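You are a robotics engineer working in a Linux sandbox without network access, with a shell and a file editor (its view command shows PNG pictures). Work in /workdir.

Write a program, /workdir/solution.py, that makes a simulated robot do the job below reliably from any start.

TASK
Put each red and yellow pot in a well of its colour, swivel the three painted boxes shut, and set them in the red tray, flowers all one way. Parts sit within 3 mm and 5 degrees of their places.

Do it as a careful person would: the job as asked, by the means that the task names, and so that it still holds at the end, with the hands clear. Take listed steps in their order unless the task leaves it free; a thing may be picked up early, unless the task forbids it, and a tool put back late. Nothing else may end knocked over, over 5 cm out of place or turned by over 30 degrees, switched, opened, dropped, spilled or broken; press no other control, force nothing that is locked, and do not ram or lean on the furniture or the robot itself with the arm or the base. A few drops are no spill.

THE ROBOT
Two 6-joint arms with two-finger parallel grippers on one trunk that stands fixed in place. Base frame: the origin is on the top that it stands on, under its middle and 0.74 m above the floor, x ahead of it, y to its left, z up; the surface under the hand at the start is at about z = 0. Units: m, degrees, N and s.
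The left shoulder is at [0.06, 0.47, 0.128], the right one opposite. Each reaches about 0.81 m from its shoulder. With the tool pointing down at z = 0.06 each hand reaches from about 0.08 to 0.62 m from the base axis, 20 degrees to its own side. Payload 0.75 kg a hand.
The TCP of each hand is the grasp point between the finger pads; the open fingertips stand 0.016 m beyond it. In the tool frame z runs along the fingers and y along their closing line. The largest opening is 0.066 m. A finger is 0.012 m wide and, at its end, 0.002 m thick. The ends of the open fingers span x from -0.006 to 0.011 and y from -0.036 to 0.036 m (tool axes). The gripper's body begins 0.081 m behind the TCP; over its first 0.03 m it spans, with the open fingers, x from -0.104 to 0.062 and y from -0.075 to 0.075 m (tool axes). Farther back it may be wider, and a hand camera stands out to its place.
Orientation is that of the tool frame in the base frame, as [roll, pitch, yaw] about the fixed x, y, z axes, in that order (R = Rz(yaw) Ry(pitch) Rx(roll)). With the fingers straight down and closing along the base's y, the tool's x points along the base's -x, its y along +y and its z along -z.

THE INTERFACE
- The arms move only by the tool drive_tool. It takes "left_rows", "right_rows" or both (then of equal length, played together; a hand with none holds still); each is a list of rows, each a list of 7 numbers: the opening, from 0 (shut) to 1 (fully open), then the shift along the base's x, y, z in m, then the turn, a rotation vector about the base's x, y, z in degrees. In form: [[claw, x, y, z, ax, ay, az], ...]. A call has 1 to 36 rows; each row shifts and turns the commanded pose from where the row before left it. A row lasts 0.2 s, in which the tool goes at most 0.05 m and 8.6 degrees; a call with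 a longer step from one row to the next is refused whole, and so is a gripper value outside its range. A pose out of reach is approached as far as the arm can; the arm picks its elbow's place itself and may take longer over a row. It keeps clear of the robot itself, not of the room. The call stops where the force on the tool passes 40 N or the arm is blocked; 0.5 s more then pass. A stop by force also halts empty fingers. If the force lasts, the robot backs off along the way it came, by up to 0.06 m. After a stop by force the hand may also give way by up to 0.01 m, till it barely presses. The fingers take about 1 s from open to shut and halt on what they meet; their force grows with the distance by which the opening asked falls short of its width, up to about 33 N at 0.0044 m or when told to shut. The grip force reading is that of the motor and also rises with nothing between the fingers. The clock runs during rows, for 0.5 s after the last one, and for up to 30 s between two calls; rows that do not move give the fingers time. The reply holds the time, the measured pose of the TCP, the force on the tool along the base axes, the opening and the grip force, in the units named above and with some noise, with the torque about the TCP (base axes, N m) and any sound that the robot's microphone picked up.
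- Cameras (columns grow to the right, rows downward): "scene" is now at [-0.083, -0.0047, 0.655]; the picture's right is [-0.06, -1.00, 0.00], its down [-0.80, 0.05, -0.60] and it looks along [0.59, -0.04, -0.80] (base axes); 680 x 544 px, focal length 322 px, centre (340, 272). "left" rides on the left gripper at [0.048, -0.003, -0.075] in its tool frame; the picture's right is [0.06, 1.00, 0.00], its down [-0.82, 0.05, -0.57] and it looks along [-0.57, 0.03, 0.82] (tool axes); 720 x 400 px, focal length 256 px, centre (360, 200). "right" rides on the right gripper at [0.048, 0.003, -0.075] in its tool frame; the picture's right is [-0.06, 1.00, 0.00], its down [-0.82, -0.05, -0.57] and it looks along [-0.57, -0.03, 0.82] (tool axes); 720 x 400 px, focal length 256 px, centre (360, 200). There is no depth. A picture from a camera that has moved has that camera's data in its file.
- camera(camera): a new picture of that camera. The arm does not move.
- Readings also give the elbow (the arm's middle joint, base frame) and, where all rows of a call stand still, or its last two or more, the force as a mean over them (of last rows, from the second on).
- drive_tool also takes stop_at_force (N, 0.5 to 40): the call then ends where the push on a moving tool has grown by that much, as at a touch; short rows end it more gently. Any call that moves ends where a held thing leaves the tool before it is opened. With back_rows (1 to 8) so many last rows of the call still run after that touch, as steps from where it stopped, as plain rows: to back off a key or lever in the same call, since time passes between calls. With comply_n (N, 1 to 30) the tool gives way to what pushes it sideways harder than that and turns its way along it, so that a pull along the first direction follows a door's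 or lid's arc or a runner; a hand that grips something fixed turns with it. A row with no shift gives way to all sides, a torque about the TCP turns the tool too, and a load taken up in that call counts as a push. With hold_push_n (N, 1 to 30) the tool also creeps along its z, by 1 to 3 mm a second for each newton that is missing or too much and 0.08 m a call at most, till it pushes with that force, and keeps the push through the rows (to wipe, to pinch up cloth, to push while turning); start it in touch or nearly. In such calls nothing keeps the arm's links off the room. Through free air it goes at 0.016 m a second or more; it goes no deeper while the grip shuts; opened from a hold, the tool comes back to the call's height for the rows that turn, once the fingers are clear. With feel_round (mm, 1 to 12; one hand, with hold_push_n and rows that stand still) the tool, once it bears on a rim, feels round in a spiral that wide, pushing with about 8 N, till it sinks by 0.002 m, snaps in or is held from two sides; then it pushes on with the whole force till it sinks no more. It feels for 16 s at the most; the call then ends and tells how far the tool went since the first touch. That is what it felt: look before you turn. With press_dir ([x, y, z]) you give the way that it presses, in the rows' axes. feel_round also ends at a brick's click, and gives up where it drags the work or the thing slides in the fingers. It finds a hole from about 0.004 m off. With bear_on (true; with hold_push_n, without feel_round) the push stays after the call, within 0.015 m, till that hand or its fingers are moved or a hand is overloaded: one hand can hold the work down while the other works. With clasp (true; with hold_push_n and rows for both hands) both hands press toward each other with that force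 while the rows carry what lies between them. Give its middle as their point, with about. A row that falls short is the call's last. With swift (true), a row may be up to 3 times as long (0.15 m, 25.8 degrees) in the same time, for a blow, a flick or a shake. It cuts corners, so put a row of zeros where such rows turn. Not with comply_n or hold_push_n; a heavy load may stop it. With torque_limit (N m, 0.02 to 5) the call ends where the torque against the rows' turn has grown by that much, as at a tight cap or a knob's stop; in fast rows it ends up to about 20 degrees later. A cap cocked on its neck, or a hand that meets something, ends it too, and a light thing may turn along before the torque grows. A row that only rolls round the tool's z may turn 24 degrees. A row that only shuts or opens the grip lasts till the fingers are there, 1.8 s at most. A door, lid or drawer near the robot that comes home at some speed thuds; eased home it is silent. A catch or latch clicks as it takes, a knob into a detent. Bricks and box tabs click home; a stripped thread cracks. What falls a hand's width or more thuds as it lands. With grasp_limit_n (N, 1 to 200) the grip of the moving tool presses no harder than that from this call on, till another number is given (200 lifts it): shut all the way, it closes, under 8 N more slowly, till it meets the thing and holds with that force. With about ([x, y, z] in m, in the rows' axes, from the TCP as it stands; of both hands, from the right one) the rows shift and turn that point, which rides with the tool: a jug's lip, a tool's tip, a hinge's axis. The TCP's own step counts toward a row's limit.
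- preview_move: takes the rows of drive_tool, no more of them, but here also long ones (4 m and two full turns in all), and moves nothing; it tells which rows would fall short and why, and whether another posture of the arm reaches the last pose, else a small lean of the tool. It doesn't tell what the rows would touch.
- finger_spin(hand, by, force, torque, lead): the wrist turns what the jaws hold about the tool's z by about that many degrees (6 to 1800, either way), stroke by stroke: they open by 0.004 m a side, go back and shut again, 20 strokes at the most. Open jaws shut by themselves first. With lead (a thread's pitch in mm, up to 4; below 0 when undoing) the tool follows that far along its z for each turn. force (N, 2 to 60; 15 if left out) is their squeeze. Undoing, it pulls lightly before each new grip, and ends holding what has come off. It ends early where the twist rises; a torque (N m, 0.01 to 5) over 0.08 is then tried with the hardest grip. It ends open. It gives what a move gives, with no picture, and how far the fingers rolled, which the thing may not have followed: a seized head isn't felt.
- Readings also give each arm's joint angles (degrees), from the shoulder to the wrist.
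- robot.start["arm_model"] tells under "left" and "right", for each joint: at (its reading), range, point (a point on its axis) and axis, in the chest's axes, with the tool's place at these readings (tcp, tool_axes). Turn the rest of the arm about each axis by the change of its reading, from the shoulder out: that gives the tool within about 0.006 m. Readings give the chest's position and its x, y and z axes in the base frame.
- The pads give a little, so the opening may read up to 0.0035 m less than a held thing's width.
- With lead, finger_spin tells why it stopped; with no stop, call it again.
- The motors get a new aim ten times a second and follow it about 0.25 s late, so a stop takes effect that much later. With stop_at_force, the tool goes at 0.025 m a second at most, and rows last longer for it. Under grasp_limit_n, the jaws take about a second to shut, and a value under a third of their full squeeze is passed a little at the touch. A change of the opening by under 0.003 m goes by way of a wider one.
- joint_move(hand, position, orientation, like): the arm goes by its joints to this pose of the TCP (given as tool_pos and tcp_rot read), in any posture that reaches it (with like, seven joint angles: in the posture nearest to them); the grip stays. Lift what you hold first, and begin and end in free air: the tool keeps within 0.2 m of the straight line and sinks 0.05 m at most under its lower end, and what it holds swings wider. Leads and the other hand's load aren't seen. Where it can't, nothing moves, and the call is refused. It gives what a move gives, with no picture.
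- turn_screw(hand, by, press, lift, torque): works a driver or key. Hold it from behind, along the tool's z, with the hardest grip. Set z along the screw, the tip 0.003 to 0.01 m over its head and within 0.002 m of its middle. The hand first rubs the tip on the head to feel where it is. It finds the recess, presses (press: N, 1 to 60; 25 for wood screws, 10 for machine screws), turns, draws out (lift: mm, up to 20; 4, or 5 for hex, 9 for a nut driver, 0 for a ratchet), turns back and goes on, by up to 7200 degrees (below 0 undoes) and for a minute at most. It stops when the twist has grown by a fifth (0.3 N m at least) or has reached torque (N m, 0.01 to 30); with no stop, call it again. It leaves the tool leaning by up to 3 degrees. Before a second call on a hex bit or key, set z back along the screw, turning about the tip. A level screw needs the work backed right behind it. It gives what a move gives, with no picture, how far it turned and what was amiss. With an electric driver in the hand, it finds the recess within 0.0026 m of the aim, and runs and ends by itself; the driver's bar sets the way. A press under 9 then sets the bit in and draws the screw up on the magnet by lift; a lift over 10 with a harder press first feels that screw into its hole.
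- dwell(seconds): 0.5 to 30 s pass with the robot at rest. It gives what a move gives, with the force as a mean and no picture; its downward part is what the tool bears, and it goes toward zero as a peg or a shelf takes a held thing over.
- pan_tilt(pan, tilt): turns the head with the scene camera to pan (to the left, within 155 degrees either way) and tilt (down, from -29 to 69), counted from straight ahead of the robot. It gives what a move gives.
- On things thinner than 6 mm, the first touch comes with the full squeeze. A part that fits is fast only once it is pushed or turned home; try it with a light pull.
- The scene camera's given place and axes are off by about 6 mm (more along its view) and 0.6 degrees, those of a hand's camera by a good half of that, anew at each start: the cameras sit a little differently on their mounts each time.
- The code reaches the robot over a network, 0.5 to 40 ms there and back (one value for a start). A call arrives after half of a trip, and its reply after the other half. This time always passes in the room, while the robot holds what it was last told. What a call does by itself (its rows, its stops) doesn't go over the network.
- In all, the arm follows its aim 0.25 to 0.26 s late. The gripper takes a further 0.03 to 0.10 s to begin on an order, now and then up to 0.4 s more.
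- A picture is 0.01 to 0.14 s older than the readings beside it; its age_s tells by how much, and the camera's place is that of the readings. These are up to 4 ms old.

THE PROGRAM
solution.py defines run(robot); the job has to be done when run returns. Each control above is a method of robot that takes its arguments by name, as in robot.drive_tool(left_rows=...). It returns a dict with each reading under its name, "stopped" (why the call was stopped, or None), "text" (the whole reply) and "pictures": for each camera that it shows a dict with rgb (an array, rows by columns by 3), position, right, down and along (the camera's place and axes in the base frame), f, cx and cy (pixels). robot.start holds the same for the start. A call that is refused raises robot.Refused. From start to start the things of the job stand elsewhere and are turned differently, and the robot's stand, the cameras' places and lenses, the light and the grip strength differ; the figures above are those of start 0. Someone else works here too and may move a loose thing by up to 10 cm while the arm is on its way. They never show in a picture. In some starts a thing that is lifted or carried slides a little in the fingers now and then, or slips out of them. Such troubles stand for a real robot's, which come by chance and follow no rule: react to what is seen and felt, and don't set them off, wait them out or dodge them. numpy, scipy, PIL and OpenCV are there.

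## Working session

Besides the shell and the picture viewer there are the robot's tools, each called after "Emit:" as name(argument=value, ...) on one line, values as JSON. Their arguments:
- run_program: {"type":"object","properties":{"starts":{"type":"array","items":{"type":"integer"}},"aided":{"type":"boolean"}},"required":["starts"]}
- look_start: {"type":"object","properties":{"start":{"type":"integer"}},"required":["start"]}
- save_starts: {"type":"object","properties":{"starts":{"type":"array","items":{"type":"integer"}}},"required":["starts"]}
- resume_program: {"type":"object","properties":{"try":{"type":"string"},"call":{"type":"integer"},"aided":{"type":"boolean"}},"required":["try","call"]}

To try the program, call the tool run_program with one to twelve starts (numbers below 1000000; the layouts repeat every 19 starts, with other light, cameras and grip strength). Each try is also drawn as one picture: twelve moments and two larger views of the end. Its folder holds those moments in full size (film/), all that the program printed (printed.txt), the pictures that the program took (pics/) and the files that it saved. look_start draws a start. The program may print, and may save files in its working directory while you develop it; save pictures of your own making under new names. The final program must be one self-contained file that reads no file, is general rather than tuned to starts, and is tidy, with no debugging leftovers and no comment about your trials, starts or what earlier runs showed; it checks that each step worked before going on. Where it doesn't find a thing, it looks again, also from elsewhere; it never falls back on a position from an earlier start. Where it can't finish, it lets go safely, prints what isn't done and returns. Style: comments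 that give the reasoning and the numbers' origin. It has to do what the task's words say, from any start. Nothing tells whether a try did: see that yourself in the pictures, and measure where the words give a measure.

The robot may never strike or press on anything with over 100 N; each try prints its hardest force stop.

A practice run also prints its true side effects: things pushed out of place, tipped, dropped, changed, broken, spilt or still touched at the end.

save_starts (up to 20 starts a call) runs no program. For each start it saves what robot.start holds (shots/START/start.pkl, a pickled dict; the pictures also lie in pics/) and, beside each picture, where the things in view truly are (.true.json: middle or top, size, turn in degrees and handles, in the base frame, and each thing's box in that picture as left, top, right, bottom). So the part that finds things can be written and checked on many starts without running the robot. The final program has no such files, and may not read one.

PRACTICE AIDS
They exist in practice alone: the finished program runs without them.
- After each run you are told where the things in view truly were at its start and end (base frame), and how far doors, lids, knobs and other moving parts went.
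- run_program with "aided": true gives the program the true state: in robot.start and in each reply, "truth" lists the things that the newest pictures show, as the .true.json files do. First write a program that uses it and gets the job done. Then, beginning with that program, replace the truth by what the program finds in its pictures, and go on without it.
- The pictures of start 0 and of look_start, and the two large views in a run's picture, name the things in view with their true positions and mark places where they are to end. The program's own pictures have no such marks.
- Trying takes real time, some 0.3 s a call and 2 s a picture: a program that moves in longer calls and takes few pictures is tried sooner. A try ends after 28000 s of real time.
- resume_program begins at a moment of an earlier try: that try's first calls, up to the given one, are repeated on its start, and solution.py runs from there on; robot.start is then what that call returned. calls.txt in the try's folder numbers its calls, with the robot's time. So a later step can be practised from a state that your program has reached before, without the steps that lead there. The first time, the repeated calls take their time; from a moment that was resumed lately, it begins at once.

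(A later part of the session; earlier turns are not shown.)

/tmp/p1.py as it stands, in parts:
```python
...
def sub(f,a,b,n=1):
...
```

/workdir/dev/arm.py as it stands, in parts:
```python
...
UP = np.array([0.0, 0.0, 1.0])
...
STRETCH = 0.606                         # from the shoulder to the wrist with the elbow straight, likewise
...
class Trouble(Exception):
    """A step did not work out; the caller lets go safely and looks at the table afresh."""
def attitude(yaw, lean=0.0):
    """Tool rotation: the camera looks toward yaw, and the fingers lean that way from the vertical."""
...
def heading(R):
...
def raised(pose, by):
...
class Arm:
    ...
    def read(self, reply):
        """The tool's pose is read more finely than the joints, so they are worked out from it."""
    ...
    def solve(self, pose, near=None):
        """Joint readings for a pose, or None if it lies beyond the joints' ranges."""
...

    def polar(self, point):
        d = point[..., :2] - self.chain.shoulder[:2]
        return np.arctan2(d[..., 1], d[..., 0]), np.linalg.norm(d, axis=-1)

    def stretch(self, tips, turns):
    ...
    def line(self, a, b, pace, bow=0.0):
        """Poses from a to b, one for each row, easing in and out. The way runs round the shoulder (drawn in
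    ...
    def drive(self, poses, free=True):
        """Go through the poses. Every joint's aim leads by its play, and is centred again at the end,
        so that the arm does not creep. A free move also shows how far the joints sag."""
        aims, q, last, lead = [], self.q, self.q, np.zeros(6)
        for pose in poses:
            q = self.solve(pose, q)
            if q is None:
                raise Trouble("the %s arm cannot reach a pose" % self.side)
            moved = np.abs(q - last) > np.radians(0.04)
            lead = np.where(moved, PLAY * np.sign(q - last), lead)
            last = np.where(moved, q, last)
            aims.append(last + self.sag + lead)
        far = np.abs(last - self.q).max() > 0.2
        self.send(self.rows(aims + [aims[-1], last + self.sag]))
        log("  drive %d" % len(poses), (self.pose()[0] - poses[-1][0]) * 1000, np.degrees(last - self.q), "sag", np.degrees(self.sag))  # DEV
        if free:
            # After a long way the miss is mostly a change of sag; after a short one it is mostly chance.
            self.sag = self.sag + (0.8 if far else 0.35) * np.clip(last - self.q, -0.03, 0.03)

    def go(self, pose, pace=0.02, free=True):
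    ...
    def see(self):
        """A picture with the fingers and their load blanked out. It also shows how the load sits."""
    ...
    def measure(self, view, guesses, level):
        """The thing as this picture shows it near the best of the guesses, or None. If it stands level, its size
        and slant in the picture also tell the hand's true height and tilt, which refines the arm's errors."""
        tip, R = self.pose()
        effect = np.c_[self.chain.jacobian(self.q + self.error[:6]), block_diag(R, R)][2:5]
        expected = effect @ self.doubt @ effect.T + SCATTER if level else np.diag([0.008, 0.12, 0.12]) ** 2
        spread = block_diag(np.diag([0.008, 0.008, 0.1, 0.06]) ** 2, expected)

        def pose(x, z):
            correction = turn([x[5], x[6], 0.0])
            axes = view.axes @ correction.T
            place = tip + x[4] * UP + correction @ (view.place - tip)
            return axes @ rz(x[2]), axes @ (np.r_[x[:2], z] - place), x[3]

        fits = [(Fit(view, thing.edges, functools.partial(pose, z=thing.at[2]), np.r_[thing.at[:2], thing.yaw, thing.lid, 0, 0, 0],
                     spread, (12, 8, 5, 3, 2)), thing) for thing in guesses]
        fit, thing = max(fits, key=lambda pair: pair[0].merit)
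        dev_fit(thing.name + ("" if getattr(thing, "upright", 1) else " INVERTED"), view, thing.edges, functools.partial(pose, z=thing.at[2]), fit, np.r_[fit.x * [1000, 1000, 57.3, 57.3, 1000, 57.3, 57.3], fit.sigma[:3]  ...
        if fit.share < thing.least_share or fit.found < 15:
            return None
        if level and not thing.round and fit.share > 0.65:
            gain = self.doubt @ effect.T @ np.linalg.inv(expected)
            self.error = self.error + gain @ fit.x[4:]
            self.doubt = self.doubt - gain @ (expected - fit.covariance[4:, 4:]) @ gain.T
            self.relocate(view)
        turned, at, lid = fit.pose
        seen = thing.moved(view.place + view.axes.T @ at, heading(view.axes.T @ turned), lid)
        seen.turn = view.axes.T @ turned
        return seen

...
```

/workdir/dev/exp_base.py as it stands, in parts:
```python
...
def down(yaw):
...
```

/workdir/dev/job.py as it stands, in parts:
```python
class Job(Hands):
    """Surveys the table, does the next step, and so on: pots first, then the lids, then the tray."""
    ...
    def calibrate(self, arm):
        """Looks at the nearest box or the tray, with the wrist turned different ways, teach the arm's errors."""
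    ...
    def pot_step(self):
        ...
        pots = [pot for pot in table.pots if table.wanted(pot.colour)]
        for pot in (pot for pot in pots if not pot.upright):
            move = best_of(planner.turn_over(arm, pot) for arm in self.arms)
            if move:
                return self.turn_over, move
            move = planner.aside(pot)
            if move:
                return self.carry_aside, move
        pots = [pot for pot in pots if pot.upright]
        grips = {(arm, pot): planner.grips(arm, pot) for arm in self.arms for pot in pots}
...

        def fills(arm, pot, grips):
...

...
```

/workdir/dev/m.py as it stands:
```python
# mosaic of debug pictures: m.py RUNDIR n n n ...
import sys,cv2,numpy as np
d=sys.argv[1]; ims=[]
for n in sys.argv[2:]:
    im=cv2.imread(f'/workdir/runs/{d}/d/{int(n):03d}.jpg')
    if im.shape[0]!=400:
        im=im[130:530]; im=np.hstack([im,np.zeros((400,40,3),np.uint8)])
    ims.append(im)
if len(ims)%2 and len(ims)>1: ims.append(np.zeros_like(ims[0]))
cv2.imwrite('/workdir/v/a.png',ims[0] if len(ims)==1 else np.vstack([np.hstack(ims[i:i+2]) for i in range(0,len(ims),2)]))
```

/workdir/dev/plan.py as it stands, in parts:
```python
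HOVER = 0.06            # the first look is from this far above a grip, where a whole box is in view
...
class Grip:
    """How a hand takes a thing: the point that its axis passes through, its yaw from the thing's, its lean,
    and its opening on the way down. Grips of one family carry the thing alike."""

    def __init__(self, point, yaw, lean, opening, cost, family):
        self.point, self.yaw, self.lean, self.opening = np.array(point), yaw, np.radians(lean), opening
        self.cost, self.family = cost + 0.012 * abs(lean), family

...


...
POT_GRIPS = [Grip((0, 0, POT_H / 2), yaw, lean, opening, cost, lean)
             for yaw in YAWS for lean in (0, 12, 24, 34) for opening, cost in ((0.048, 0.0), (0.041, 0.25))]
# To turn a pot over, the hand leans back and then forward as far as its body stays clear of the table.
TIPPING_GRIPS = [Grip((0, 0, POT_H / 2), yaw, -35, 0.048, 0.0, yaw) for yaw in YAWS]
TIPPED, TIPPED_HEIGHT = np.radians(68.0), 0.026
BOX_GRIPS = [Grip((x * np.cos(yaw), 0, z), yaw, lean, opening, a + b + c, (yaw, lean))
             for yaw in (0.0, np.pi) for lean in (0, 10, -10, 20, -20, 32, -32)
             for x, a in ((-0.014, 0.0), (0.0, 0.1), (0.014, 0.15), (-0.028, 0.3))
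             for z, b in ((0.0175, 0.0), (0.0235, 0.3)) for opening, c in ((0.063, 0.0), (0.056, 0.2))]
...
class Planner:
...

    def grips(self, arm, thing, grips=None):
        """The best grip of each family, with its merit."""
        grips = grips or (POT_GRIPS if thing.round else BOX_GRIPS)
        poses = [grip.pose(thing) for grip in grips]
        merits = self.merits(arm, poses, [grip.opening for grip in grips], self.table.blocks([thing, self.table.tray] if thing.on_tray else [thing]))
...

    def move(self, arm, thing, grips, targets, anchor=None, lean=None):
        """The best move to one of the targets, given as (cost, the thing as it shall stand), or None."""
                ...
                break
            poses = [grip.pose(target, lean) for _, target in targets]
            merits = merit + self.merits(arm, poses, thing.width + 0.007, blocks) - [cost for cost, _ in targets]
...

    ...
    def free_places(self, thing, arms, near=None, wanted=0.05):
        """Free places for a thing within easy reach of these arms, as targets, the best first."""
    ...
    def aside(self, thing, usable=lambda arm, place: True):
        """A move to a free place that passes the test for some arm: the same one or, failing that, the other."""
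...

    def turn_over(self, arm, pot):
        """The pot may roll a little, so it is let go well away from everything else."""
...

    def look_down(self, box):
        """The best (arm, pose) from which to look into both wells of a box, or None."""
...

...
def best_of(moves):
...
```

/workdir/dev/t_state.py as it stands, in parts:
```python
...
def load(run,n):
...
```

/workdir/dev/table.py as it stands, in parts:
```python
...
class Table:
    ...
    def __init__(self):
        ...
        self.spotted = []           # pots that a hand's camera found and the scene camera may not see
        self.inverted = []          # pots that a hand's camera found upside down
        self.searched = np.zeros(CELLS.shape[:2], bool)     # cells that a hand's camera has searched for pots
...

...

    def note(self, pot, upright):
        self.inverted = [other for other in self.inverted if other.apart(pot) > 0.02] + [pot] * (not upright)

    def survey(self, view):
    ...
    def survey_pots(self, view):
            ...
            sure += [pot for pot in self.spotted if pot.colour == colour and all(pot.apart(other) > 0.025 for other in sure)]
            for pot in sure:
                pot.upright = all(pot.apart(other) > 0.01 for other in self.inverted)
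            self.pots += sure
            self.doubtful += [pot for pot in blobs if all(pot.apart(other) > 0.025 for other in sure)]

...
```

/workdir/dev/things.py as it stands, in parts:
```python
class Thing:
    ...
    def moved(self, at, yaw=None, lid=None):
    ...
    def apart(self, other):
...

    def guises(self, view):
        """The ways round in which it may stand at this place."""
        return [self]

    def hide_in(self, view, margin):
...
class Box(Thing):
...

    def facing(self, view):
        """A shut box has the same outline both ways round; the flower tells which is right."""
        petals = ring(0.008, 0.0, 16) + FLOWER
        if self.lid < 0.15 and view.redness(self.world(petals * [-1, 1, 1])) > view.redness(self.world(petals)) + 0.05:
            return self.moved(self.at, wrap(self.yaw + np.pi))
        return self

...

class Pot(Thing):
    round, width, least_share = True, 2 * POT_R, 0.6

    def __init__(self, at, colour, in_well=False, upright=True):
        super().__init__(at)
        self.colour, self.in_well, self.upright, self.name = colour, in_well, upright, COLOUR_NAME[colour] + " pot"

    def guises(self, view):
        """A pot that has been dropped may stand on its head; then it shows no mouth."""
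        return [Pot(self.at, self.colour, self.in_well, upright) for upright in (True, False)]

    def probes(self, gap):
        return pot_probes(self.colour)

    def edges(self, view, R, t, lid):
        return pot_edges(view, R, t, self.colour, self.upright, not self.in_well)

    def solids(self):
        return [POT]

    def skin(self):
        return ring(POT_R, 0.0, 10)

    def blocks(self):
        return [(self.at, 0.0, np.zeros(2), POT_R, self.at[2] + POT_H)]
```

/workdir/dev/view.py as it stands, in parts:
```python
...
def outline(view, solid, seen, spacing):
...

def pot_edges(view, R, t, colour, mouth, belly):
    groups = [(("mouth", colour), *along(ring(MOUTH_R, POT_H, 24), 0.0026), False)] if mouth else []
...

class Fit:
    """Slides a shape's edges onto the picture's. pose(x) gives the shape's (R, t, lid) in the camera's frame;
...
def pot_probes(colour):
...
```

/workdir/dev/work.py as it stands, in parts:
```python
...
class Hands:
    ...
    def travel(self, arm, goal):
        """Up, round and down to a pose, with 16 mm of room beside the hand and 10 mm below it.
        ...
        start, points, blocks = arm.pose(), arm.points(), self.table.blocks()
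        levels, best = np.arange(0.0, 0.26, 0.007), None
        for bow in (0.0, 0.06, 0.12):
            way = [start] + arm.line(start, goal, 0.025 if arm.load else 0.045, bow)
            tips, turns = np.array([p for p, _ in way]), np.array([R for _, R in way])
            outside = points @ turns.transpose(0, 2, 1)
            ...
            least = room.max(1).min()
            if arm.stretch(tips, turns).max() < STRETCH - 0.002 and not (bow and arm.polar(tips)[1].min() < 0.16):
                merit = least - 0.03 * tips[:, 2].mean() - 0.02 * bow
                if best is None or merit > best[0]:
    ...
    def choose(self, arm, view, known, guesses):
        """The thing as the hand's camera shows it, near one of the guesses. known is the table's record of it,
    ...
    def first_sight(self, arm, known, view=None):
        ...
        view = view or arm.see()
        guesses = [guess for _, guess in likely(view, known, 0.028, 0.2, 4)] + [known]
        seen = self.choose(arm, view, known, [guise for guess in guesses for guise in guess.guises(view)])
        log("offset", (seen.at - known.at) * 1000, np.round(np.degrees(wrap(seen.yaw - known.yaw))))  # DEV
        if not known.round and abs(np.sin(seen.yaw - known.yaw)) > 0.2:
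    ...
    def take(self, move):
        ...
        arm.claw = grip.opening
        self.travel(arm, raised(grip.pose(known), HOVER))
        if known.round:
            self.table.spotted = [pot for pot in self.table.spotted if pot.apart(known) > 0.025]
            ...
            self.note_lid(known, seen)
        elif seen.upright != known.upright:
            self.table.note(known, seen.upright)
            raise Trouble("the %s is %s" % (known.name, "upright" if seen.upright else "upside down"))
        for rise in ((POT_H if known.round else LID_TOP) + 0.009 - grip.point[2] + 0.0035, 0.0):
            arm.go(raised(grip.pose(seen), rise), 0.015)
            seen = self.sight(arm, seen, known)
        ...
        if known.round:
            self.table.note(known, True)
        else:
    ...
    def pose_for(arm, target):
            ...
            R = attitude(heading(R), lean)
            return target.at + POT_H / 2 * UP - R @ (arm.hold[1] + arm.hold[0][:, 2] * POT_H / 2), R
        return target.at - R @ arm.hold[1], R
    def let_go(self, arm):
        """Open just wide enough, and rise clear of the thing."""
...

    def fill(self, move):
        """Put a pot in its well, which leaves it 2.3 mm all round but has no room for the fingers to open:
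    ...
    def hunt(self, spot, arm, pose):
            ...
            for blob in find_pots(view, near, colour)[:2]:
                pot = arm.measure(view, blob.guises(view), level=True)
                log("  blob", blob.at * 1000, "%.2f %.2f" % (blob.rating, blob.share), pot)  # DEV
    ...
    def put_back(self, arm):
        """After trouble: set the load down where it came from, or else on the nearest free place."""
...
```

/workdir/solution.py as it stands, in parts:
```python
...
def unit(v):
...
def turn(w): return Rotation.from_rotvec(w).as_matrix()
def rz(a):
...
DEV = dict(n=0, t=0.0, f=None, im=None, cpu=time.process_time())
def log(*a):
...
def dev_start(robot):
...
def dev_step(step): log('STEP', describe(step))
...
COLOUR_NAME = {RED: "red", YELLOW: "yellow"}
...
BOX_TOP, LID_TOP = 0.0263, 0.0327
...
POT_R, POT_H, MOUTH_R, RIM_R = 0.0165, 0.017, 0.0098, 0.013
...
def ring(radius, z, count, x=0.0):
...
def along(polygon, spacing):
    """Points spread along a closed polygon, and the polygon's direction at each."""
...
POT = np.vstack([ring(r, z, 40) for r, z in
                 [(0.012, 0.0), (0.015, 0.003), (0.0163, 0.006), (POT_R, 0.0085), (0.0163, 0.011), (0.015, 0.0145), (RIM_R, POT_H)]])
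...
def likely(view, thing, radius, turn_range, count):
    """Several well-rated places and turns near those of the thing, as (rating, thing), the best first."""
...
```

```bash
cd /workdir; grep -v "drive \|SURVEY" runs/011_start2/log.txt | cut -c1-160 | sed -n 8,62p; grep -n "tipped" -B2 -A3 runs/011_start*/log.txt | cut -c1-150
```

```text
   18 offset [-3.  -0.5  0.2] -1.0
   18 error [-0.8 -0.3 -0.4  4.5  3.1  0.1] [ 0.  -0.  -1.3] [-0.2 -0.1  0. ]
   18 travel right [ 260.1 -470.   250. ] yaw -0 room 0.016 z [ 76.8  90.3 105.8 124.4 146.  169.2 191.9 212.1 229.1 243.4]
   23 STEP turn_over right red pot (310,-128)->(308,-192) merit 1.31 grip x0 z8 yaw 315 lean -35 open 48
   23 travel right [ 308.7 -126.8   65.6] yaw -45 room 0.016 z [248.7 230.3 208.  180.3 149.4 119.6  94.5  74.5]
   29   fit #5 red pot share 1.00 n 66 [ 313.2 -121.5   -0.1    0.    -1.5   -0.    -0.1    0.7    0.7    5.6]
   29 offset [3.1 6.7 1.5] -0.0
   30   fit #6 red pot share 0.95 n 63 [ 312.2 -125.8   -0.3    0.    -0.6    0.    -0.2    0.2    0.2    5.7]
   33   fit #7 red pot share 0.95 n 63 [ 312.8 -125.7    0.7    0.     0.3    0.1   -0.4    0.1    0.1    5.5]
   35 gripped red pot 0.0313 [-0.1 -0.2  1.2] [-5.  -0.   4.7]
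   35 travel right [ 310.9 -190.6   53.2] yaw 25 room 0.016 z [26.5 26.5 23.2 25.2 26.8 27.9 28.3 28.3 27.9 27.1 53.2]
   43 tipped [ 310.8 -192.3   32.9] 102.44448293231528
   43   fit #8 hold red pot share 0.56 n 29 [-2.2 -0.3  3.4 -0.1 17.2  0.   0. ]
   46 travel right [ 260.1 -470.   250. ] yaw -0 room 0.016 z [ 83.  102.6 127.4 158.3 190.7 218.8 240.6]
   50 STEP turn_over right red pot (331,-166)->(324,-192) merit 1.35 grip x0 z8 yaw 315 lean -35 open 48
   50 travel right [ 329.3 -164.5   65.6] yaw -45 room 0.016 z [249.1 227.6 200.3 166.4 130.8  99.9  75.9]
   55   fit #11 red pot share 1.00 n 66 [ 334.  -164.7    0.1    0.    -1.7   -0.    -0.     0.7    0.7    5.6]
   55 offset [3.3 1.3 1.7] 0.0
   57   fit #12 red pot share 0.98 n 65 [ 332.6 -165.5    0.7    0.    -0.9    0.1   -0.     0.2    0.2    5.6]
   61   fit #13 red pot share 0.92 n 61 [ 332.4 -165.2    0.6    0.     0.8    0.1   -0.4    0.1    0.1    5.6]
   62 gripped red pot 0.0314 [-0.7  1.6  1.4] [-5.6 -0.   4.8]
   62 travel right [ 325.1 -189.    53.2] yaw 69 room 0.016 z [19.8 49.2 49.2 36.7 25.7 26.9 27.7 28.1 28.1 28.  27.5 26.7 33.8 53.2]
   62 TROUBLE the right arm cannot reach a pose
   62 travel right [ 331.1 -163.9   32.2] yaw -44 room 0.016 z [19.3 32.2]
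   64   fit #14 hold red pot share 1.00 n 52 [-0.1 -0.2  0.1 -0.2  0.9  0.   0. ]
   67 lowered [-0.3 -0.4  1.7]
   70 travel right [ 260.1 -470.   250. ] yaw -0 room 0.016 z [ 51.   61.   89.5 124.9 163.3 198.7 227.1 250. ]
   74 STEP turn_over right red pot (330,-166)->(324,-192) merit 1.35 grip x0 z8 yaw 315 lean -35 open 48
   74 travel right [ 328.9 -164.7   65.6] yaw -45 room 0.016 z [254.5 232.4 204.3 169.3 132.7 100.9  76.2]
   80   fit #16 red pot share 1.00 n 66 [ 331.7 -165.6    0.     0.    -1.8   -0.1    0.1    0.7    0.7    5.6]
   80 offset [1.4 0.5 1.8] -0.0
   81   fit #17 red pot share 0.95 n 63 [ 331.3 -166.     0.1    0.    -0.4    0.1   -0.     0.2    0.2    5.6]
   85   fit #18 red pot share 0.98 n 65 [ 331.6 -165.8   -0.2    0.     0.4    0.3   -0.8    0.1    0.1    5.6]
   86 gripped red pot 0.031 [-0.4 -1.4 -0.2] [-5.3 -0.1  3.3]
   86 travel right [ 325.1 -189.    53.2] yaw 69 room 0.016 z [18.4 54.7 54.7 35.1 24.1 25.4 26.3 26.9 26.9 26.9 26.6 26.1 33.8 53.2]
   86 TROUBLE the right arm cannot reach a pose
   86 travel right [ 329.8 -164.1   30.7] yaw -45 room 0.016 z [18.  30.7]
   88   fit #19 hold red pot share 1.00 n 51 [ 0.1 -0.2  0.2 -0.5  0.7 -0.   0. ]
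   91 lowered [-0.9  0.5  1.6]
   94 travel right [ 260.1 -470.   250. ] yaw -0 room 0.016 z [ 50.8  57.8  86.7 122.7 161.8 197.8 226.7 250. ]
   98 STEP turn_over right red pot (330,-166)->(324,-192) merit 1.35 grip x0 z8 yaw 315 lean -35 open 48
   98 travel right [ 328.8 -164.8   65.6] yaw -45 room 0.016 z [256.1 233.8 205.4 170.2 133.3 101.2  76.3]
  105   fit #21 red pot share 1.00 n 66 [ 330.3 -165.4    0.2    0.    -1.7    0.1   -0.1    0.7    0.7    5.5]
  105 offset [-0.   0.7  1.6] 0.0
  106   fit #22 red pot share 1.00 n 66 [ 330.7 -166.    -0.2    0.    -0.8    0.     0.2    0.2    0.2    5.6]
  108   fit #23 red pot share 0.98 n 65 [ 330.9 -166.1   -0.1    0.     0.3    0.2   -0.6    0.1    0.1    5.7]
  109 gripped red pot 0.0315 [ 0.2 -0.  -0.5] [-4.6 -0.   3. ]
  109 travel right [ 325.1 -189.    53.2] yaw 69 room 0.016 z [17.7 33.1 34.6 34.6 23.7 25.1 26.2 26.9 27.  27.  26.8 26.4 33.8 53.2]
  109 TROUBLE the right arm cannot reach a pose
  109 travel right [ 329.4 -164.7   30.1] yaw -45 room 0.016 z [17.3 30.1]
  111   fit #24 hold red pot share 1.00 n 51 [-0.1 -0.1  0.2 -0.1  0.8 -0.   0. ]
  114 lowered [0.3 1.  1.8]
  117 travel right [ 260.1 -470.   250. ] yaw -0 room 0.016 z [ 50.7  58.4  87.2 123.1 162.1 198.  226.8 250. ]
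  121 STEP turn_over right red pot (331,-166)->(324,-192) merit 1.35 grip x0 z8 yaw 315 lean -35 open 48
  121 travel right [ 329.2 -164.3   65.6] yaw -45 room 0.016 z [253.7 231.7 203.7 168.9 132.4 100.7  76.2]
runs/011_start2/log.txt-31-   41   drive 23 [-1.1 -1.5 -1.2] [-0.1  0.6  0.1 -1.5  1.2  1.9] sag [ 0.  -0.3 -0.2  0.7 -0.4 -0.8]
runs/011_start2/log.txt-32-   43   drive 3 [-0.1 -1.7 -0.3] [ 0.1  0.2 -0.2 -0.1  0.3  0.5] sag [-0.1  0.2 -0.1 -0.5  0.6  0.6]
runs/011_start2/log.txt:33:   43 tipped [ 310.8 -192.3   32.9] 102.44448293231528
runs/011_start2/log.txt-34-   43   fit #8 hold red pot share 0.56 n 29 [-2.2 -0.3  3.4 -0.1 17.2  0.   0. ]
runs/011_start2/log.txt-35-   46   drive 4 [-0.  -0.6  0.1] [-0.1  0.1  0.1 -0.8  0.1  0.6] sag [-0.1  0.3 -0.2 -0.5  0.7  0.8]
runs/011_start2/log.txt-36-   46 travel right [ 260.1 -470.   250. ] yaw -0 room 0.016 z [ 83.  102.6 127.4 158.3 190.7 218.8 240.6]
--
runs/011_start2/log.txt-120-  137   drive 22 [-0.9 -1.4 -0.4] [-0.2  0.6  0.2 -1.7  1.   2. ] sag [-0.  -0.4 -0.2  0.6 -0.4 -0.8]
runs/011_start2/log.txt-121-  139   drive 3 [-0.8 -1.4 -2.4] [ 0.2  0.1 -0.2  0.1  0.7  0.1] sag [-0.2  0.1 -0.1 -0.8  0.4  0.6]
runs/011_start2/log.txt:122:  139 tipped [ 326.2 -192.1   30.8] 101.80422795076952
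runs/011_start2/log.txt-123-  139   fit #29 hold red pot share 0.56 n 29 [-2.3 -0.3  2.8  1.2 14.3  0.   0. ]
runs/011_start2/log.txt-124-  142   drive 4 [ 0.2 -0.5 -0.9] [ 0.1 -0.  -0.1  0.2  0.2 -0. ] sag [-0.1  0.1 -0.2 -0.8  0.7  0.6]
runs/011_start2/log.txt-125-  142 travel right [ 260.1 -470.   250. ] yaw -0 room 0.016 z [ 80.4 102.2 130.4 165.2 200.  228.3 250. ]
```

```bash
cd /workdir; python3 dev/m.py 011_start2 7 8 9 29 30 32
```

```text
(no output)
```

View /workdir/v/a.png

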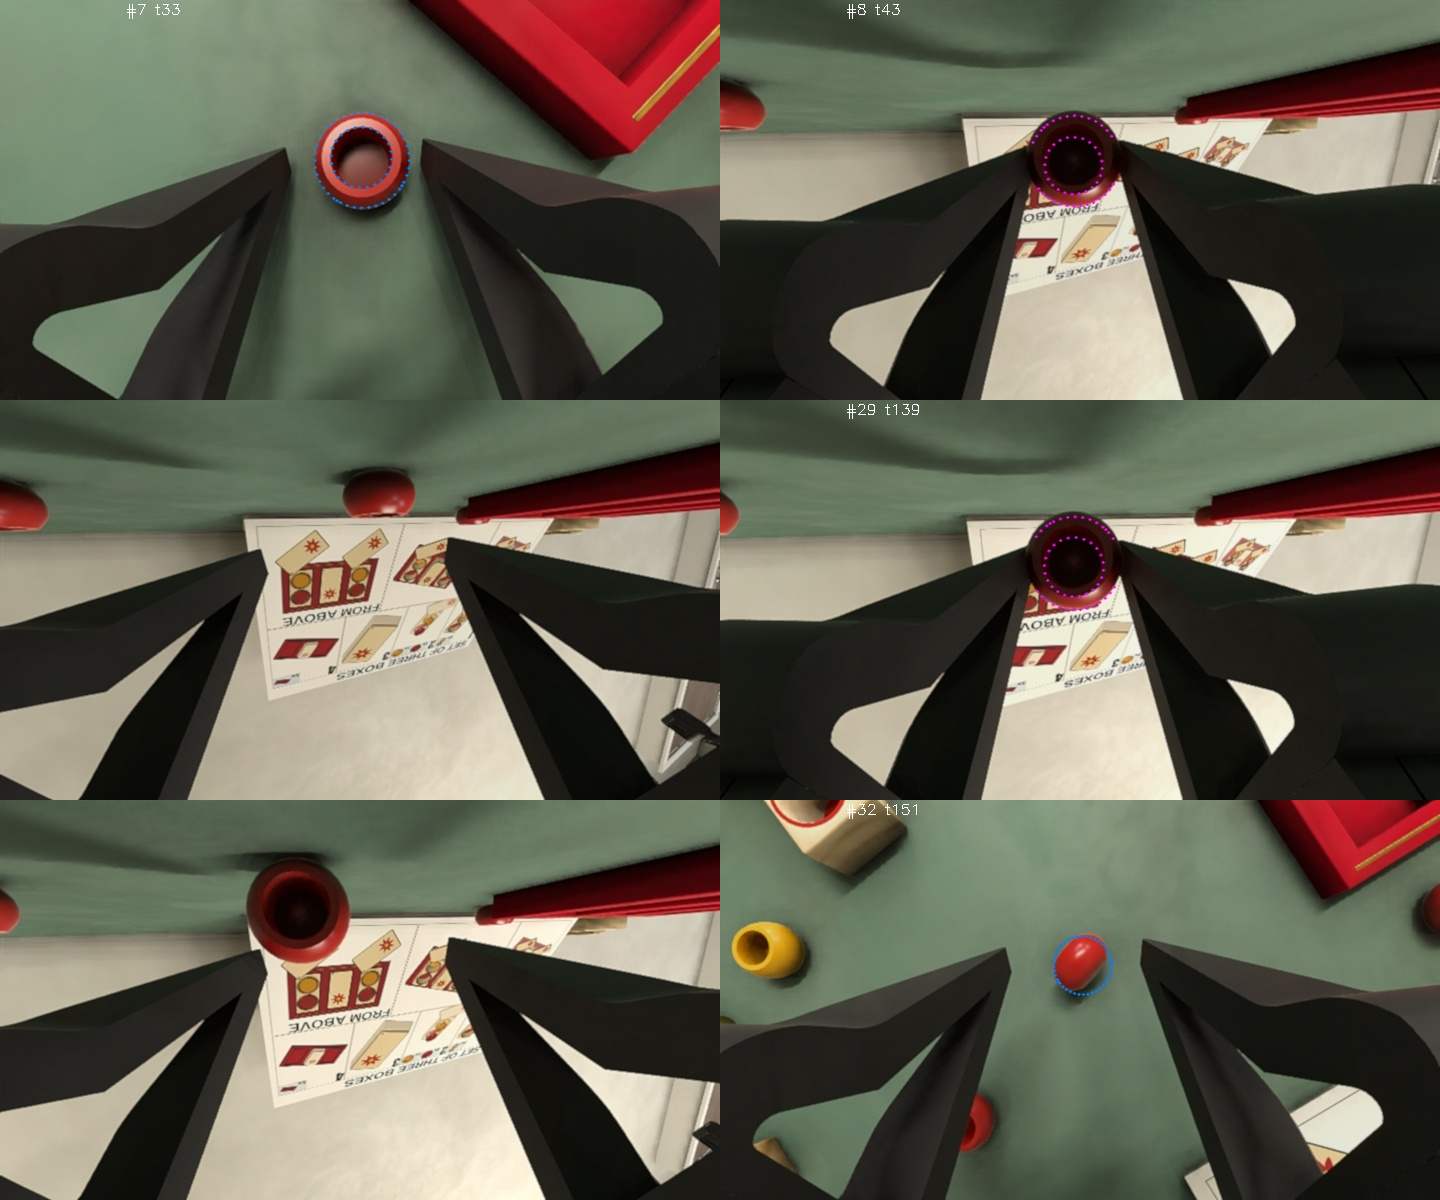

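```bash
cd /workdir/dev; cat > /tmp/e.py <<'E'
exec(open('/tmp/p1.py').read())
s=open('view.py').read(); i=s.index('def pot_edges('); j=s.index('class Fit')
s=s[:i]+'''def pot_edges(view, R, t, pot):
    """In a well only the rim shows; elsewhere the outline does, and the mouth if it faces the camera."""
    lips = [((name, pot.colour), *along(pot.posed(ring(radius, POT_H, 24)), radius / 3.8), False)
            for name, radius in (("mouth", MOUTH_R), ("lip", RIM_R))]
    if pot.in_well:
        return lips
    foot, mouth = pot.posed(np.array([[0.0, 0.0, 0.0], [0.0, 0.0, POT_H]])) @ R.T + t
    body = pot.posed(POT)
    belly = ("pot", pot.colour), *outline(view, body, body @ R.T + t, 0.0025)[0], False
    return [belly, lips[0]] if unit(foot - mouth) @ unit(mouth) > 0.3 else [belly]


'''+s[j:]
open('view.py','w').write(s)
s=open('things.py').read(); i=s.index('class Pot(')
s=s[:i]+'''class Pot(Thing):
    """A pot that has been dropped may lie on its side (one quarter turn from upright, its mouth toward its yaw)
    or stand on its head (two)."""
    round, width, least_share = True, 2 * POT_R, 0.6

    def __init__(self, at, colour, quarters=0, yaw=0.0, in_well=False):
        super().__init__(at, yaw)
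        self.colour, self.quarters, self.in_well, self.name = colour, quarters, in_well, COLOUR_NAME[colour] + " pot"
        self.middle = np.array([0.0, 0.0, POT_R if quarters == 1 else POT_H / 2])

    def posed(self, points):
        return (points - [0.0, 0.0, POT_H / 2]) @ turn([0.0, self.quarters * np.pi / 2, 0.0]).T + self.middle

    def guises(self, view):
        return [Pot(self.at, self.colour, quarters) for quarters in (0, 2)] + [
            Pot(self.at, self.colour, 1, yaw) for yaw in np.radians(np.arange(0, 360, 22.5))]

    def probes(self, gap):
        return pot_probes(self.colour)

    def edges(self, view, R, t, lid):
        return pot_edges(view, R, t, self)

    def solids(self):
        return [self.posed(POT)]

    def skin(self):
        return ring(POT_R, 0.0, 10)

    def blocks(self):
        return [(self.at, 0.0, np.zeros(2), POT_R, self.at[2] + 2 * self.middle[2])]
'''
s=s.replace('''        """The ways round in which it may stand at this place."""
        return [self]
''','''        """Other ways in which it may stand at this place."""
        return []
''').replace('''    def guises(self, view):
        return [self.facing(view)]

''','').replace('''    def guises(self, view):
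        """Other''','''    def facing(self, view):
        return self

    def guises(self, view):
        """Other''').replace('def guises(self, view)','def guises(self)')
open('things.py','w').write(s)
sub('work.py','''        guesses = [guess for _, guess in likely(view, known, 0.028, 0.2, 4)] + [known]
        seen = self.choose(arm, view, known, [guise for guess in guesses for guise in guess.guises(view)])
''','''        guesses = [guess.facing(view) for _, guess in likely(view, known, 0.028, 0.2, 4)] + [known]
        seen = self.choose(arm, view, known, guesses + guesses[0].guises())
''')
sub('work.py','blob.guises(view)','blob.guises()')
sub('work.py','''        self.travel(arm, raised(grip.pose(known), HOVER))
        if known.round:''','''        # Which way a lying pot's mouth points shows only to a camera that looks along the table.
        self.travel(arm, raised(grip.pose(known, 0.3 if known.round and known.quarters == 1 else None), HOVER))
        if known.round:''')
sub('work.py','''        elif seen.upright != known.upright:
            self.table.note(known, seen.upright)
            raise Trouble("the %s is %s" % (known.name, "upright" if seen.upright else "upside down"))
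        for rise in ((POT_H if known.round else LID_TOP) + 0.009 - grip.point[2] + 0.0035, 0.0):
''','''        elif seen.quarters != known.quarters or (seen.quarters == 1 and np.cos(seen.yaw - known.yaw) < 0.8):
            self.table.note(known, seen)
            raise Trouble("the %s does not stand as expected" % known.name)
        elif seen.quarters != 1:
            seen.yaw, seen.turn = known.yaw, seen.turn @ rz(known.yaw - seen.yaw)
        top = max(block[4] for block in seen.blocks()) - seen.at[2]
        for rise in (top + 0.0125 - grip.point[2], 0.0):        # first with the fingertips 9 mm above it
''')
sub('work.py','self.table.note(known, True)','self.table.note(known, None)')
sub('work.py','return target.at + POT_H / 2 * UP - R @ (arm.hold[1] + arm.hold[0][:, 2] * POT_H / 2), R','return target.at + target.middle - R @ (arm.hold[1] + arm.hold[0] @ arm.load.middle), R')
s=open('work.py').read(); i=s.index('    def turn_over('); j=s.index('    def fill(')
s=s[:i]+'''    def turn_up(self, move):
        """Give a pot a quarter turn toward upright: take it with the hand leaning one way, set it down leaning the other."""
        arm, target = move.arm, move.target
        self.take(move)
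        R = attitude(target.yaw + move.grip.yaw, move.grip.release)
        tip = target.at + target.middle - R @ (arm.hold[1] + arm.hold[0] @ arm.load.middle)
        self.travel(arm, (tip + 0.015 * UP, R))
        arm.go((tip + 0.001 * UP, R), 0.006, free=False)
        arm.see()  # DEV
        self.table.pots.append(target)
        self.let_go(arm)
        arm.see()  # DEV

'''+s[j:]
s=s.replace('''        for bow in (0.0, 0.06, 0.12):
            way = [start] + arm.line(start, goal, 0.025 if arm.load else 0.045, bow)
''','''        plumb = [(tip, attitude(heading(R))) for tip, R in (start, goal)]
        for stops, bow in itertools.product(([start, goal], [start, *plumb, goal]), (0.0, 0.06, 0.12)):
            way = [start]
            for a, b in zip(stops, stops[1:]):
                way += arm.line(a, b, 0.025 if arm.load else 0.045, bow * (a[0] is not b[0]))
''')
s=s.replace('''            if arm.stretch(tips, turns).max() < STRETCH - 0.002 and not (bow and arm.polar(tips)[1].min() < 0.16):
''','''            if arm.angles(zip(tips, turns)) is not None:
''')
s=s.replace('''        levels, best = np.arange(0.0, 0.26, 0.007), None
''','''        levels, best = np.arange(0.0, 0.26, 0.007), None
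        # If the straight way is barred, the hand draws in toward its shoulder, or stands plumb on the way.
''')
open('work.py','w').write(s)
sub('arm.py','''    def polar(self''','''    def angles(self, poses):
        """Joint readings along a way that starts where the arm is, or None."""
        angles = [self.q]
        for pose in poses:
            angles.append(self.solve(pose, angles[-1]))
            if angles[-1] is None:
                return None
        return angles[1:]

    def polar(self''')
sub('arm.py','''        aims, q, last, lead = [], self.q, self.q, np.zeros(6)
        for pose in poses:
            q = self.solve(pose, q)
            if q is None:
                raise Trouble("the %s arm cannot reach a pose" % self.side)
''','''        angles, aims, last, lead = self.angles(poses), [], self.q, np.zeros(6)
        if angles is None:
            raise Trouble("the %s arm cannot reach a pose" % self.side)
        for q in angles:
''')
sub('arm.py','''thing.name + ("" if getattr(thing, "upright", 1) else " INVERTED")''','''thing.name + "-Q" * getattr(thing, "quarters", 0)''')
sub('table.py','''        self.inverted = []          # pots that a hand's camera found upside down''','''        self.toppled = []           # pots that a hand's camera found not to stand upright''')
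sub('table.py','''    def note(self, pot, upright):
        self.inverted = [other for other in self.inverted if other.apart(pot) > 0.02] + [pot] * (not upright)
''','''    def note(self, pot, seen):
        """Keep in mind how a close look showed a pot to lie; None if it has been taken away."""
        self.toppled = [other for other in self.toppled if other.apart(pot) > 0.02]
        if seen and seen.quarters:
            self.toppled.append(seen.moved(pot.at))
''')
sub('table.py','''            for pot in sure:
                pot.upright = all(pot.apart(other) > 0.01 for other in self.inverted)
            self.pots += sure
''','''            self.pots += [next((other.moved(pot.at) for other in self.toppled if pot.apart(other) < 0.02), pot) for pot in sure]
''')
sub('plan.py','''    def __init__(self, point, yaw, lean, opening, cost, family):
        self.point, self.yaw, self.lean, self.opening = np.array(point), yaw, np.radians(lean), opening
''','''    def __init__(self, point, yaw, lean, opening, cost, family, release=None):
        self.point, self.yaw, self.lean, self.opening = np.array(point), yaw, np.radians(lean), opening
        self.release = self.lean if release is None else np.radians(release)
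''')
sub('plan.py','''    """How a hand takes a thing: the point that its axis passes through, its yaw from the thing's, its lean,
    and its opening on the way down. Grips of one family carry the thing alike."""''','''    """How a hand takes a thing: the point that its axis passes through, its yaw from the thing's, its lean,
    its opening on the way down, and its lean on letting go. Grips of one family carry the thing alike."""''')
sub('plan.py','''# To turn a pot over, the hand leans back and then forward as far as its body stays clear of the table.
TIPPING_GRIPS = [Grip((0, 0, POT_H / 2), yaw, -35, 0.048, 0.0, yaw) for yaw in YAWS]
TIPPED, TIPPED_HEIGHT = np.radians(68.0), 0.026
''','''# To turn a pot, the hand leans both ways as far as its body stays 20 mm clear of the table. A lying pot
# rights itself from 30 degrees on, so a smaller lean will do where room is short.
INVERTED_GRIPS = [Grip((0, 0, POT_H / 2), yaw, lean, 0.048, 0.0, (yaw, lean), release)
                  for yaw in YAWS for lean, release in ((-35, 50), (46, -38))]
LYING_GRIPS = [Grip((0, 0, POT_R), yaw, lean, 0.052, cost, (yaw, lean), release)
               for yaw, lean, release, cost in ((0.0, -38, 46, 0.0), (0.0, -15, 46, 0.5), (np.pi, 50, -35, 0.0), (np.pi, 25, -35, 0.5))]
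''')
sub('plan.py','''    def grips(self, arm, thing, grips=None):
        """The best grip of each family, with its merit."""
        grips = grips or (POT_GRIPS if thing.round else BOX_GRIPS)
''','''    def grips(self, arm, thing, grips=None):
        """The best grip of each family, with its merit."""
        grips = grips or (POT_GRIPS if thing.round else BOX_GRIPS)
''')
sub('plan.py','targets, anchor=None, lean=None):','targets, anchor=None):')
sub('plan.py','poses = [grip.pose(target, lean) for _, target in targets]','poses = [grip.pose(target, grip.release) for _, target in targets]')
s=open('plan.py').read(); i=s.index('    def turn_over('); j=s.index('    def look_down(')
s=s[:i]+'''    def turn_up(self, arm, pot):
        """A quarter turn that ends at a roomy place, where the next one can start."""
        grips = sorted(self.grips(arm, pot, LYING_GRIPS if pot.quarters == 1 else INVERTED_GRIPS), key=lambda pair: -pair[0])[:4]
        targets = [(cost, Pot(place.at, pot.colour, pot.quarters - 1, yaw))
                   for cost, place in self.free_places(pot, [arm], wanted=0.09)[:8] for yaw in YAWS] if grips else []
        return self.move(arm, pot, grips, targets)

'''+s[j:]
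open('plan.py','w').write(s)
sub('job.py','''        for pot in (pot for pot in pots if not pot.upright):
            move = best_of(planner.turn_over(arm, pot) for arm in self.arms)
            if move:
                return self.turn_over, move
''','''        for pot in (pot for pot in pots if pot.quarters):
            move = best_of(planner.turn_up(arm, pot) for arm in self.arms)
            if move:
                return self.turn_up, move
''')
sub('job.py','if pot.upright]','if not pot.quarters]')
E
python3 /tmp/e.py; cat > exp_flip.py <<'E'


def run(robot):
    dev_start(robot)
    job = Job(robot); robot.pan_tilt(pan=0, tilt=55); job.survey()
    arm = job.arms[1]; job.calibrate(arm); near = np.array([0.3, -0.17]); spoil = 2
    for n in range(12):
        job.survey()
        try:
            pot = min(job.table.pots, key=lambda p: np.linalg.norm(p.at[:2] - near)); near = pot.at[:2]
            if pot.quarters == 0 and spoil == 0:
                job.take(job.planner.aside(pot)); job.put_back(arm); print('upright'); return
            if pot.quarters == 0:      # turn an upright pot on its side
                grips = job.planner.grips(arm, pot, INVERTED_GRIPS)
                move = job.planner.move(arm, pot, sorted(grips, key=lambda g: -g[0])[:4], [(c, Pot(p.at, pot.colour, 1, y)) for c, p in job.planner.free_places(pot, [arm], wanted=0.09)[:8] for y in YAWS])
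            elif pot.quarters == 1 and spoil:   # the wrong way on purpose
                grips = [Grip((0, 0, POT_R), np.pi, -38, 0.052, 0, 0, 46), Grip((0, 0, POT_R), 0.0, 50, 0.052, 0, 1, -35)]
                move = job.planner.move(arm, pot, job.planner.grips(arm, pot, grips), [(c, Pot(p.at, pot.colour, 2, y)) for c, p in job.planner.free_places(pot, [arm], wanted=0.09)[:8] for y in YAWS])
            else: move = job.planner.turn_up(arm, pot)
            if not move: print('no move'); return
            dev_step((job.turn_up, move)); job.turn_up(move); near = move.target.at[:2]; spoil = max(spoil - 1, 0)
        except Trouble as t:
            print(t); log('TROUBLE', t); job.put_back(arm)
E
./build.sh; cat exp_flip.py >> ../solution.py
```

```text
2036 ../solution.py
```

Emit:
run_program(starts=[2,7], aided=true)

```text
start 2: the program ran to its end; ended at 331 s after 199 calls; force stops 0; side effects: none; picture: runs/012_start2/film.png
truly, at the start (base frame, m): red gift tray middle [0.307, 0.034, 0.008], turned -90.0 degrees; painted pine box middle [0.179, 0.211, 0.013], turned -92.0 degrees; yellow pot middle [0.227, -0.363, 0.009], turned -24.0 degrees; red pot middle [0.313, -0.132, 0.009], turned -106.0 degrees; painted pine box middle [0.489, 0.29, 0.013], turned -135.0 degrees; yellow pot middle [0.185, -0.02, 0.009], turned 177.0 degrees; red pot middle [0.413, -0.021, 0.009], turned 57.0 degrees; painted pine box middle [0.158, -0.284, 0.013], turned 6.0 degrees; yellow pot middle [0.089, -0.089, 0.009], turned 69.0 degrees; red pot middle [0.374, -0.315, 0.009], turned 28.0 degrees; gift set leaflet middle [0.559, -0.012, 0.133], turned -89.0 degrees; painted swivel lid middle [0.185, 0.3, 0.03], turned to 130.0 degrees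 (shut 0.0, open 135.0); brass top nut middle [0.248, -0.43, 0.023], turned -90.0 degrees; painted swivel lid middle [0.069, -0.29, 0.03], turned to 130.0 degrees (shut 0.0, open 135.0); painted swivel lid middle [0.553, 0.35, 0.03], turned to 130.0 degrees (shut 0.0, open 135.0); short lamp arm middle [0.338, -0.515, 0.012], turned -88.0 degrees
truly, at the end (base frame, m): red gift tray middle [0.307, 0.034, 0.008], turned -90.0 degrees; painted pine box middle [0.179, 0.211, 0.013], turned -92.0 degrees; yellow pot middle [0.227, -0.363, 0.009], turned -24.0 degrees; red pot middle [0.316, -0.132, 0.009], turned -109.0 degrees; painted pine box middle [0.489, 0.29, 0.013], turned -135.0 degrees; yellow pot middle [0.185, -0.02, 0.009], turned 177.0 degrees; red pot middle [0.413, -0.021, 0.009], turned 57.0 degrees; painted pine box middle [0.158, -0.284, 0.013], turned 6.0 degrees; yellow pot middle [0.089, -0.089, 0.009], turned 69.0 degrees; red pot middle [0.374, -0.315, 0.009], turned 28.0 degrees; gift set leaflet middle [0.559, -0.012, 0.133], turned -89.0 degrees; painted swivel lid middle [0.069, -0.29, 0.03], turned to 130.0 degrees (shut 0.0, open 135.0); brass top nut middle [0.248, -0.43, 0.023], turned -90.0 degrees; painted swivel lid middle [0.185, 0.3, 0.03], turned to 130.0 degrees (shut 0.0, open 135.0); green bead middle [0.243, -0.505, 0.028], turned -90.0 degrees; short lamp arm middle [0.338, -0.515, 0.012], turned -88.0 degrees
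truly, parts that move: painted swivel lid turns from 0 (shut) to 135 (open) degrees: 130 at the start, 130 to 130 on the way, 130 at the end; painted swivel lid turns from 0 (shut) to 135 (open) degrees: 130 at the start, 130 to 130 on the way, 130 at the end; painted swivel lid turns from 0 (shut) to 135 (open) degrees: 130 at the start, 130 to 130 on the way, 130 at the end; painted swivel lid turns from 0 (shut) to 135 (open) degrees: 130 at the start, 130 to 130 on the way, 130 at the end
there is no free way for the right hand
there is no free way for the right hand
there is no free way for the right hand
there is no free way for the right hand
there is no free way for the right hand
there is no free way for the right hand
there is no free way for the right hand
there is no free way for the right hand
there is no free way for the right hand
there is no free way for the right hand
there is no free way for the right hand
there is no free way for the right hand

start 7: the program ran to its end; ended at 103 s after 54 calls; force stops 0; side effects: none; picture: runs/012_start7/film.png
truly, at the start (base frame, m): red gift tray middle [0.289, 0.088, 0.008], turned -102.0 degrees; painted pine box middle [0.208, 0.324, 0.013], turned -119.0 degrees; yellow pot middle [0.479, 0.002, 0.009], turned 127.0 degrees; red pot middle [0.3, -0.144, 0.009], turned -145.0 degrees; painted pine box middle [0.44, 0.306, 0.013], turned 108.0 degrees; yellow pot middle [0.542, -0.232, 0.009], turned 77.0 degrees; red pot middle [0.146, -0.295, 0.009], turned -145.0 degrees; painted pine box middle [0.407, -0.19, 0.013], turned -57.0 degrees; yellow pot middle [0.074, -0.075, 0.009], turned -54.0 degrees; red pot middle [0.124, -0.197, 0.009], turned 171.0 degrees;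 painted swivel lid middle [0.362, -0.115, 0.03], turned to 130.0 degrees (shut 0.0, open 135.0); painted swivel lid middle [0.465, 0.221, 0.03], turned to 130.0 degrees (shut 0.0, open 135.0); painted swivel lid middle [0.253, 0.4, 0.03], turned to 130.0 degrees (shut 0.0, open 135.0); brass top nut middle [0.298, -0.38, 0.023], turned -90.0 degrees; gift set leaflet middle [0.635, 0.07, 0.133], turned -90.0 degrees; green bead middle [0.293, -0.455, 0.028], turned -90.0 degrees
truly, at the end (base frame, m): red gift tray middle [0.289, 0.088, 0.008], turned -102.0 degrees; painted pine box middle [0.208, 0.324, 0.013], turned -119.0 degrees; yellow pot middle [0.479, 0.002, 0.009], turned 127.0 degrees; red pot middle [0.317, -0.247, 0.009], turned -18.0 degrees; painted pine box middle [0.44, 0.306, 0.013], turned 108.0 degrees; yellow pot middle [0.542, -0.232, 0.009], turned 77.0 degrees; red pot middle [0.146, -0.295, 0.009], turned -145.0 degrees; painted pine box middle [0.407, -0.19, 0.013], turned -57.0 degrees; yellow pot middle [0.074, -0.075, 0.009], turned -54.0 degrees; red pot middle [0.124, -0.197, 0.009], turned 171.0 degrees; painted swivel lid middle [0.362, -0.115, 0.03], turned to 130.0 degrees (shut 0.0, open 135.0); brass top nut middle [0.298, -0.38, 0.023], turned -90.0 degrees; green bead middle [0.293, -0.455, 0.028], turned -90.0 degrees; short lamp arm middle [0.388, -0.465, 0.012], turned -88.0 degrees; painted swivel lid middle [0.253, 0.4, 0.03], turned to 130.0 degrees (shut 0.0, open 135.0); long lamp arm middle [0.463, -0.475, 0.012], turned -88.0 degrees
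truly, parts that move: painted swivel lid turns from 0 (shut) to 135 (open) degrees: 130 at the start, 130 to 130 on the way, 130 at the end; painted swivel lid turns from 0 (shut) to 135 (open) degrees: 130 at the start, 130 to 130 on the way, 130 at the end; painted swivel lid turns from 0 (shut) to 135 (open) degrees: 130 at the start, 130 to 130 on the way, 130 at the end; painted swivel lid turns from 0 (shut) to 135 (open) degrees: 130 at the start, 130 to 130 on the way, 130 at the end
upright
```

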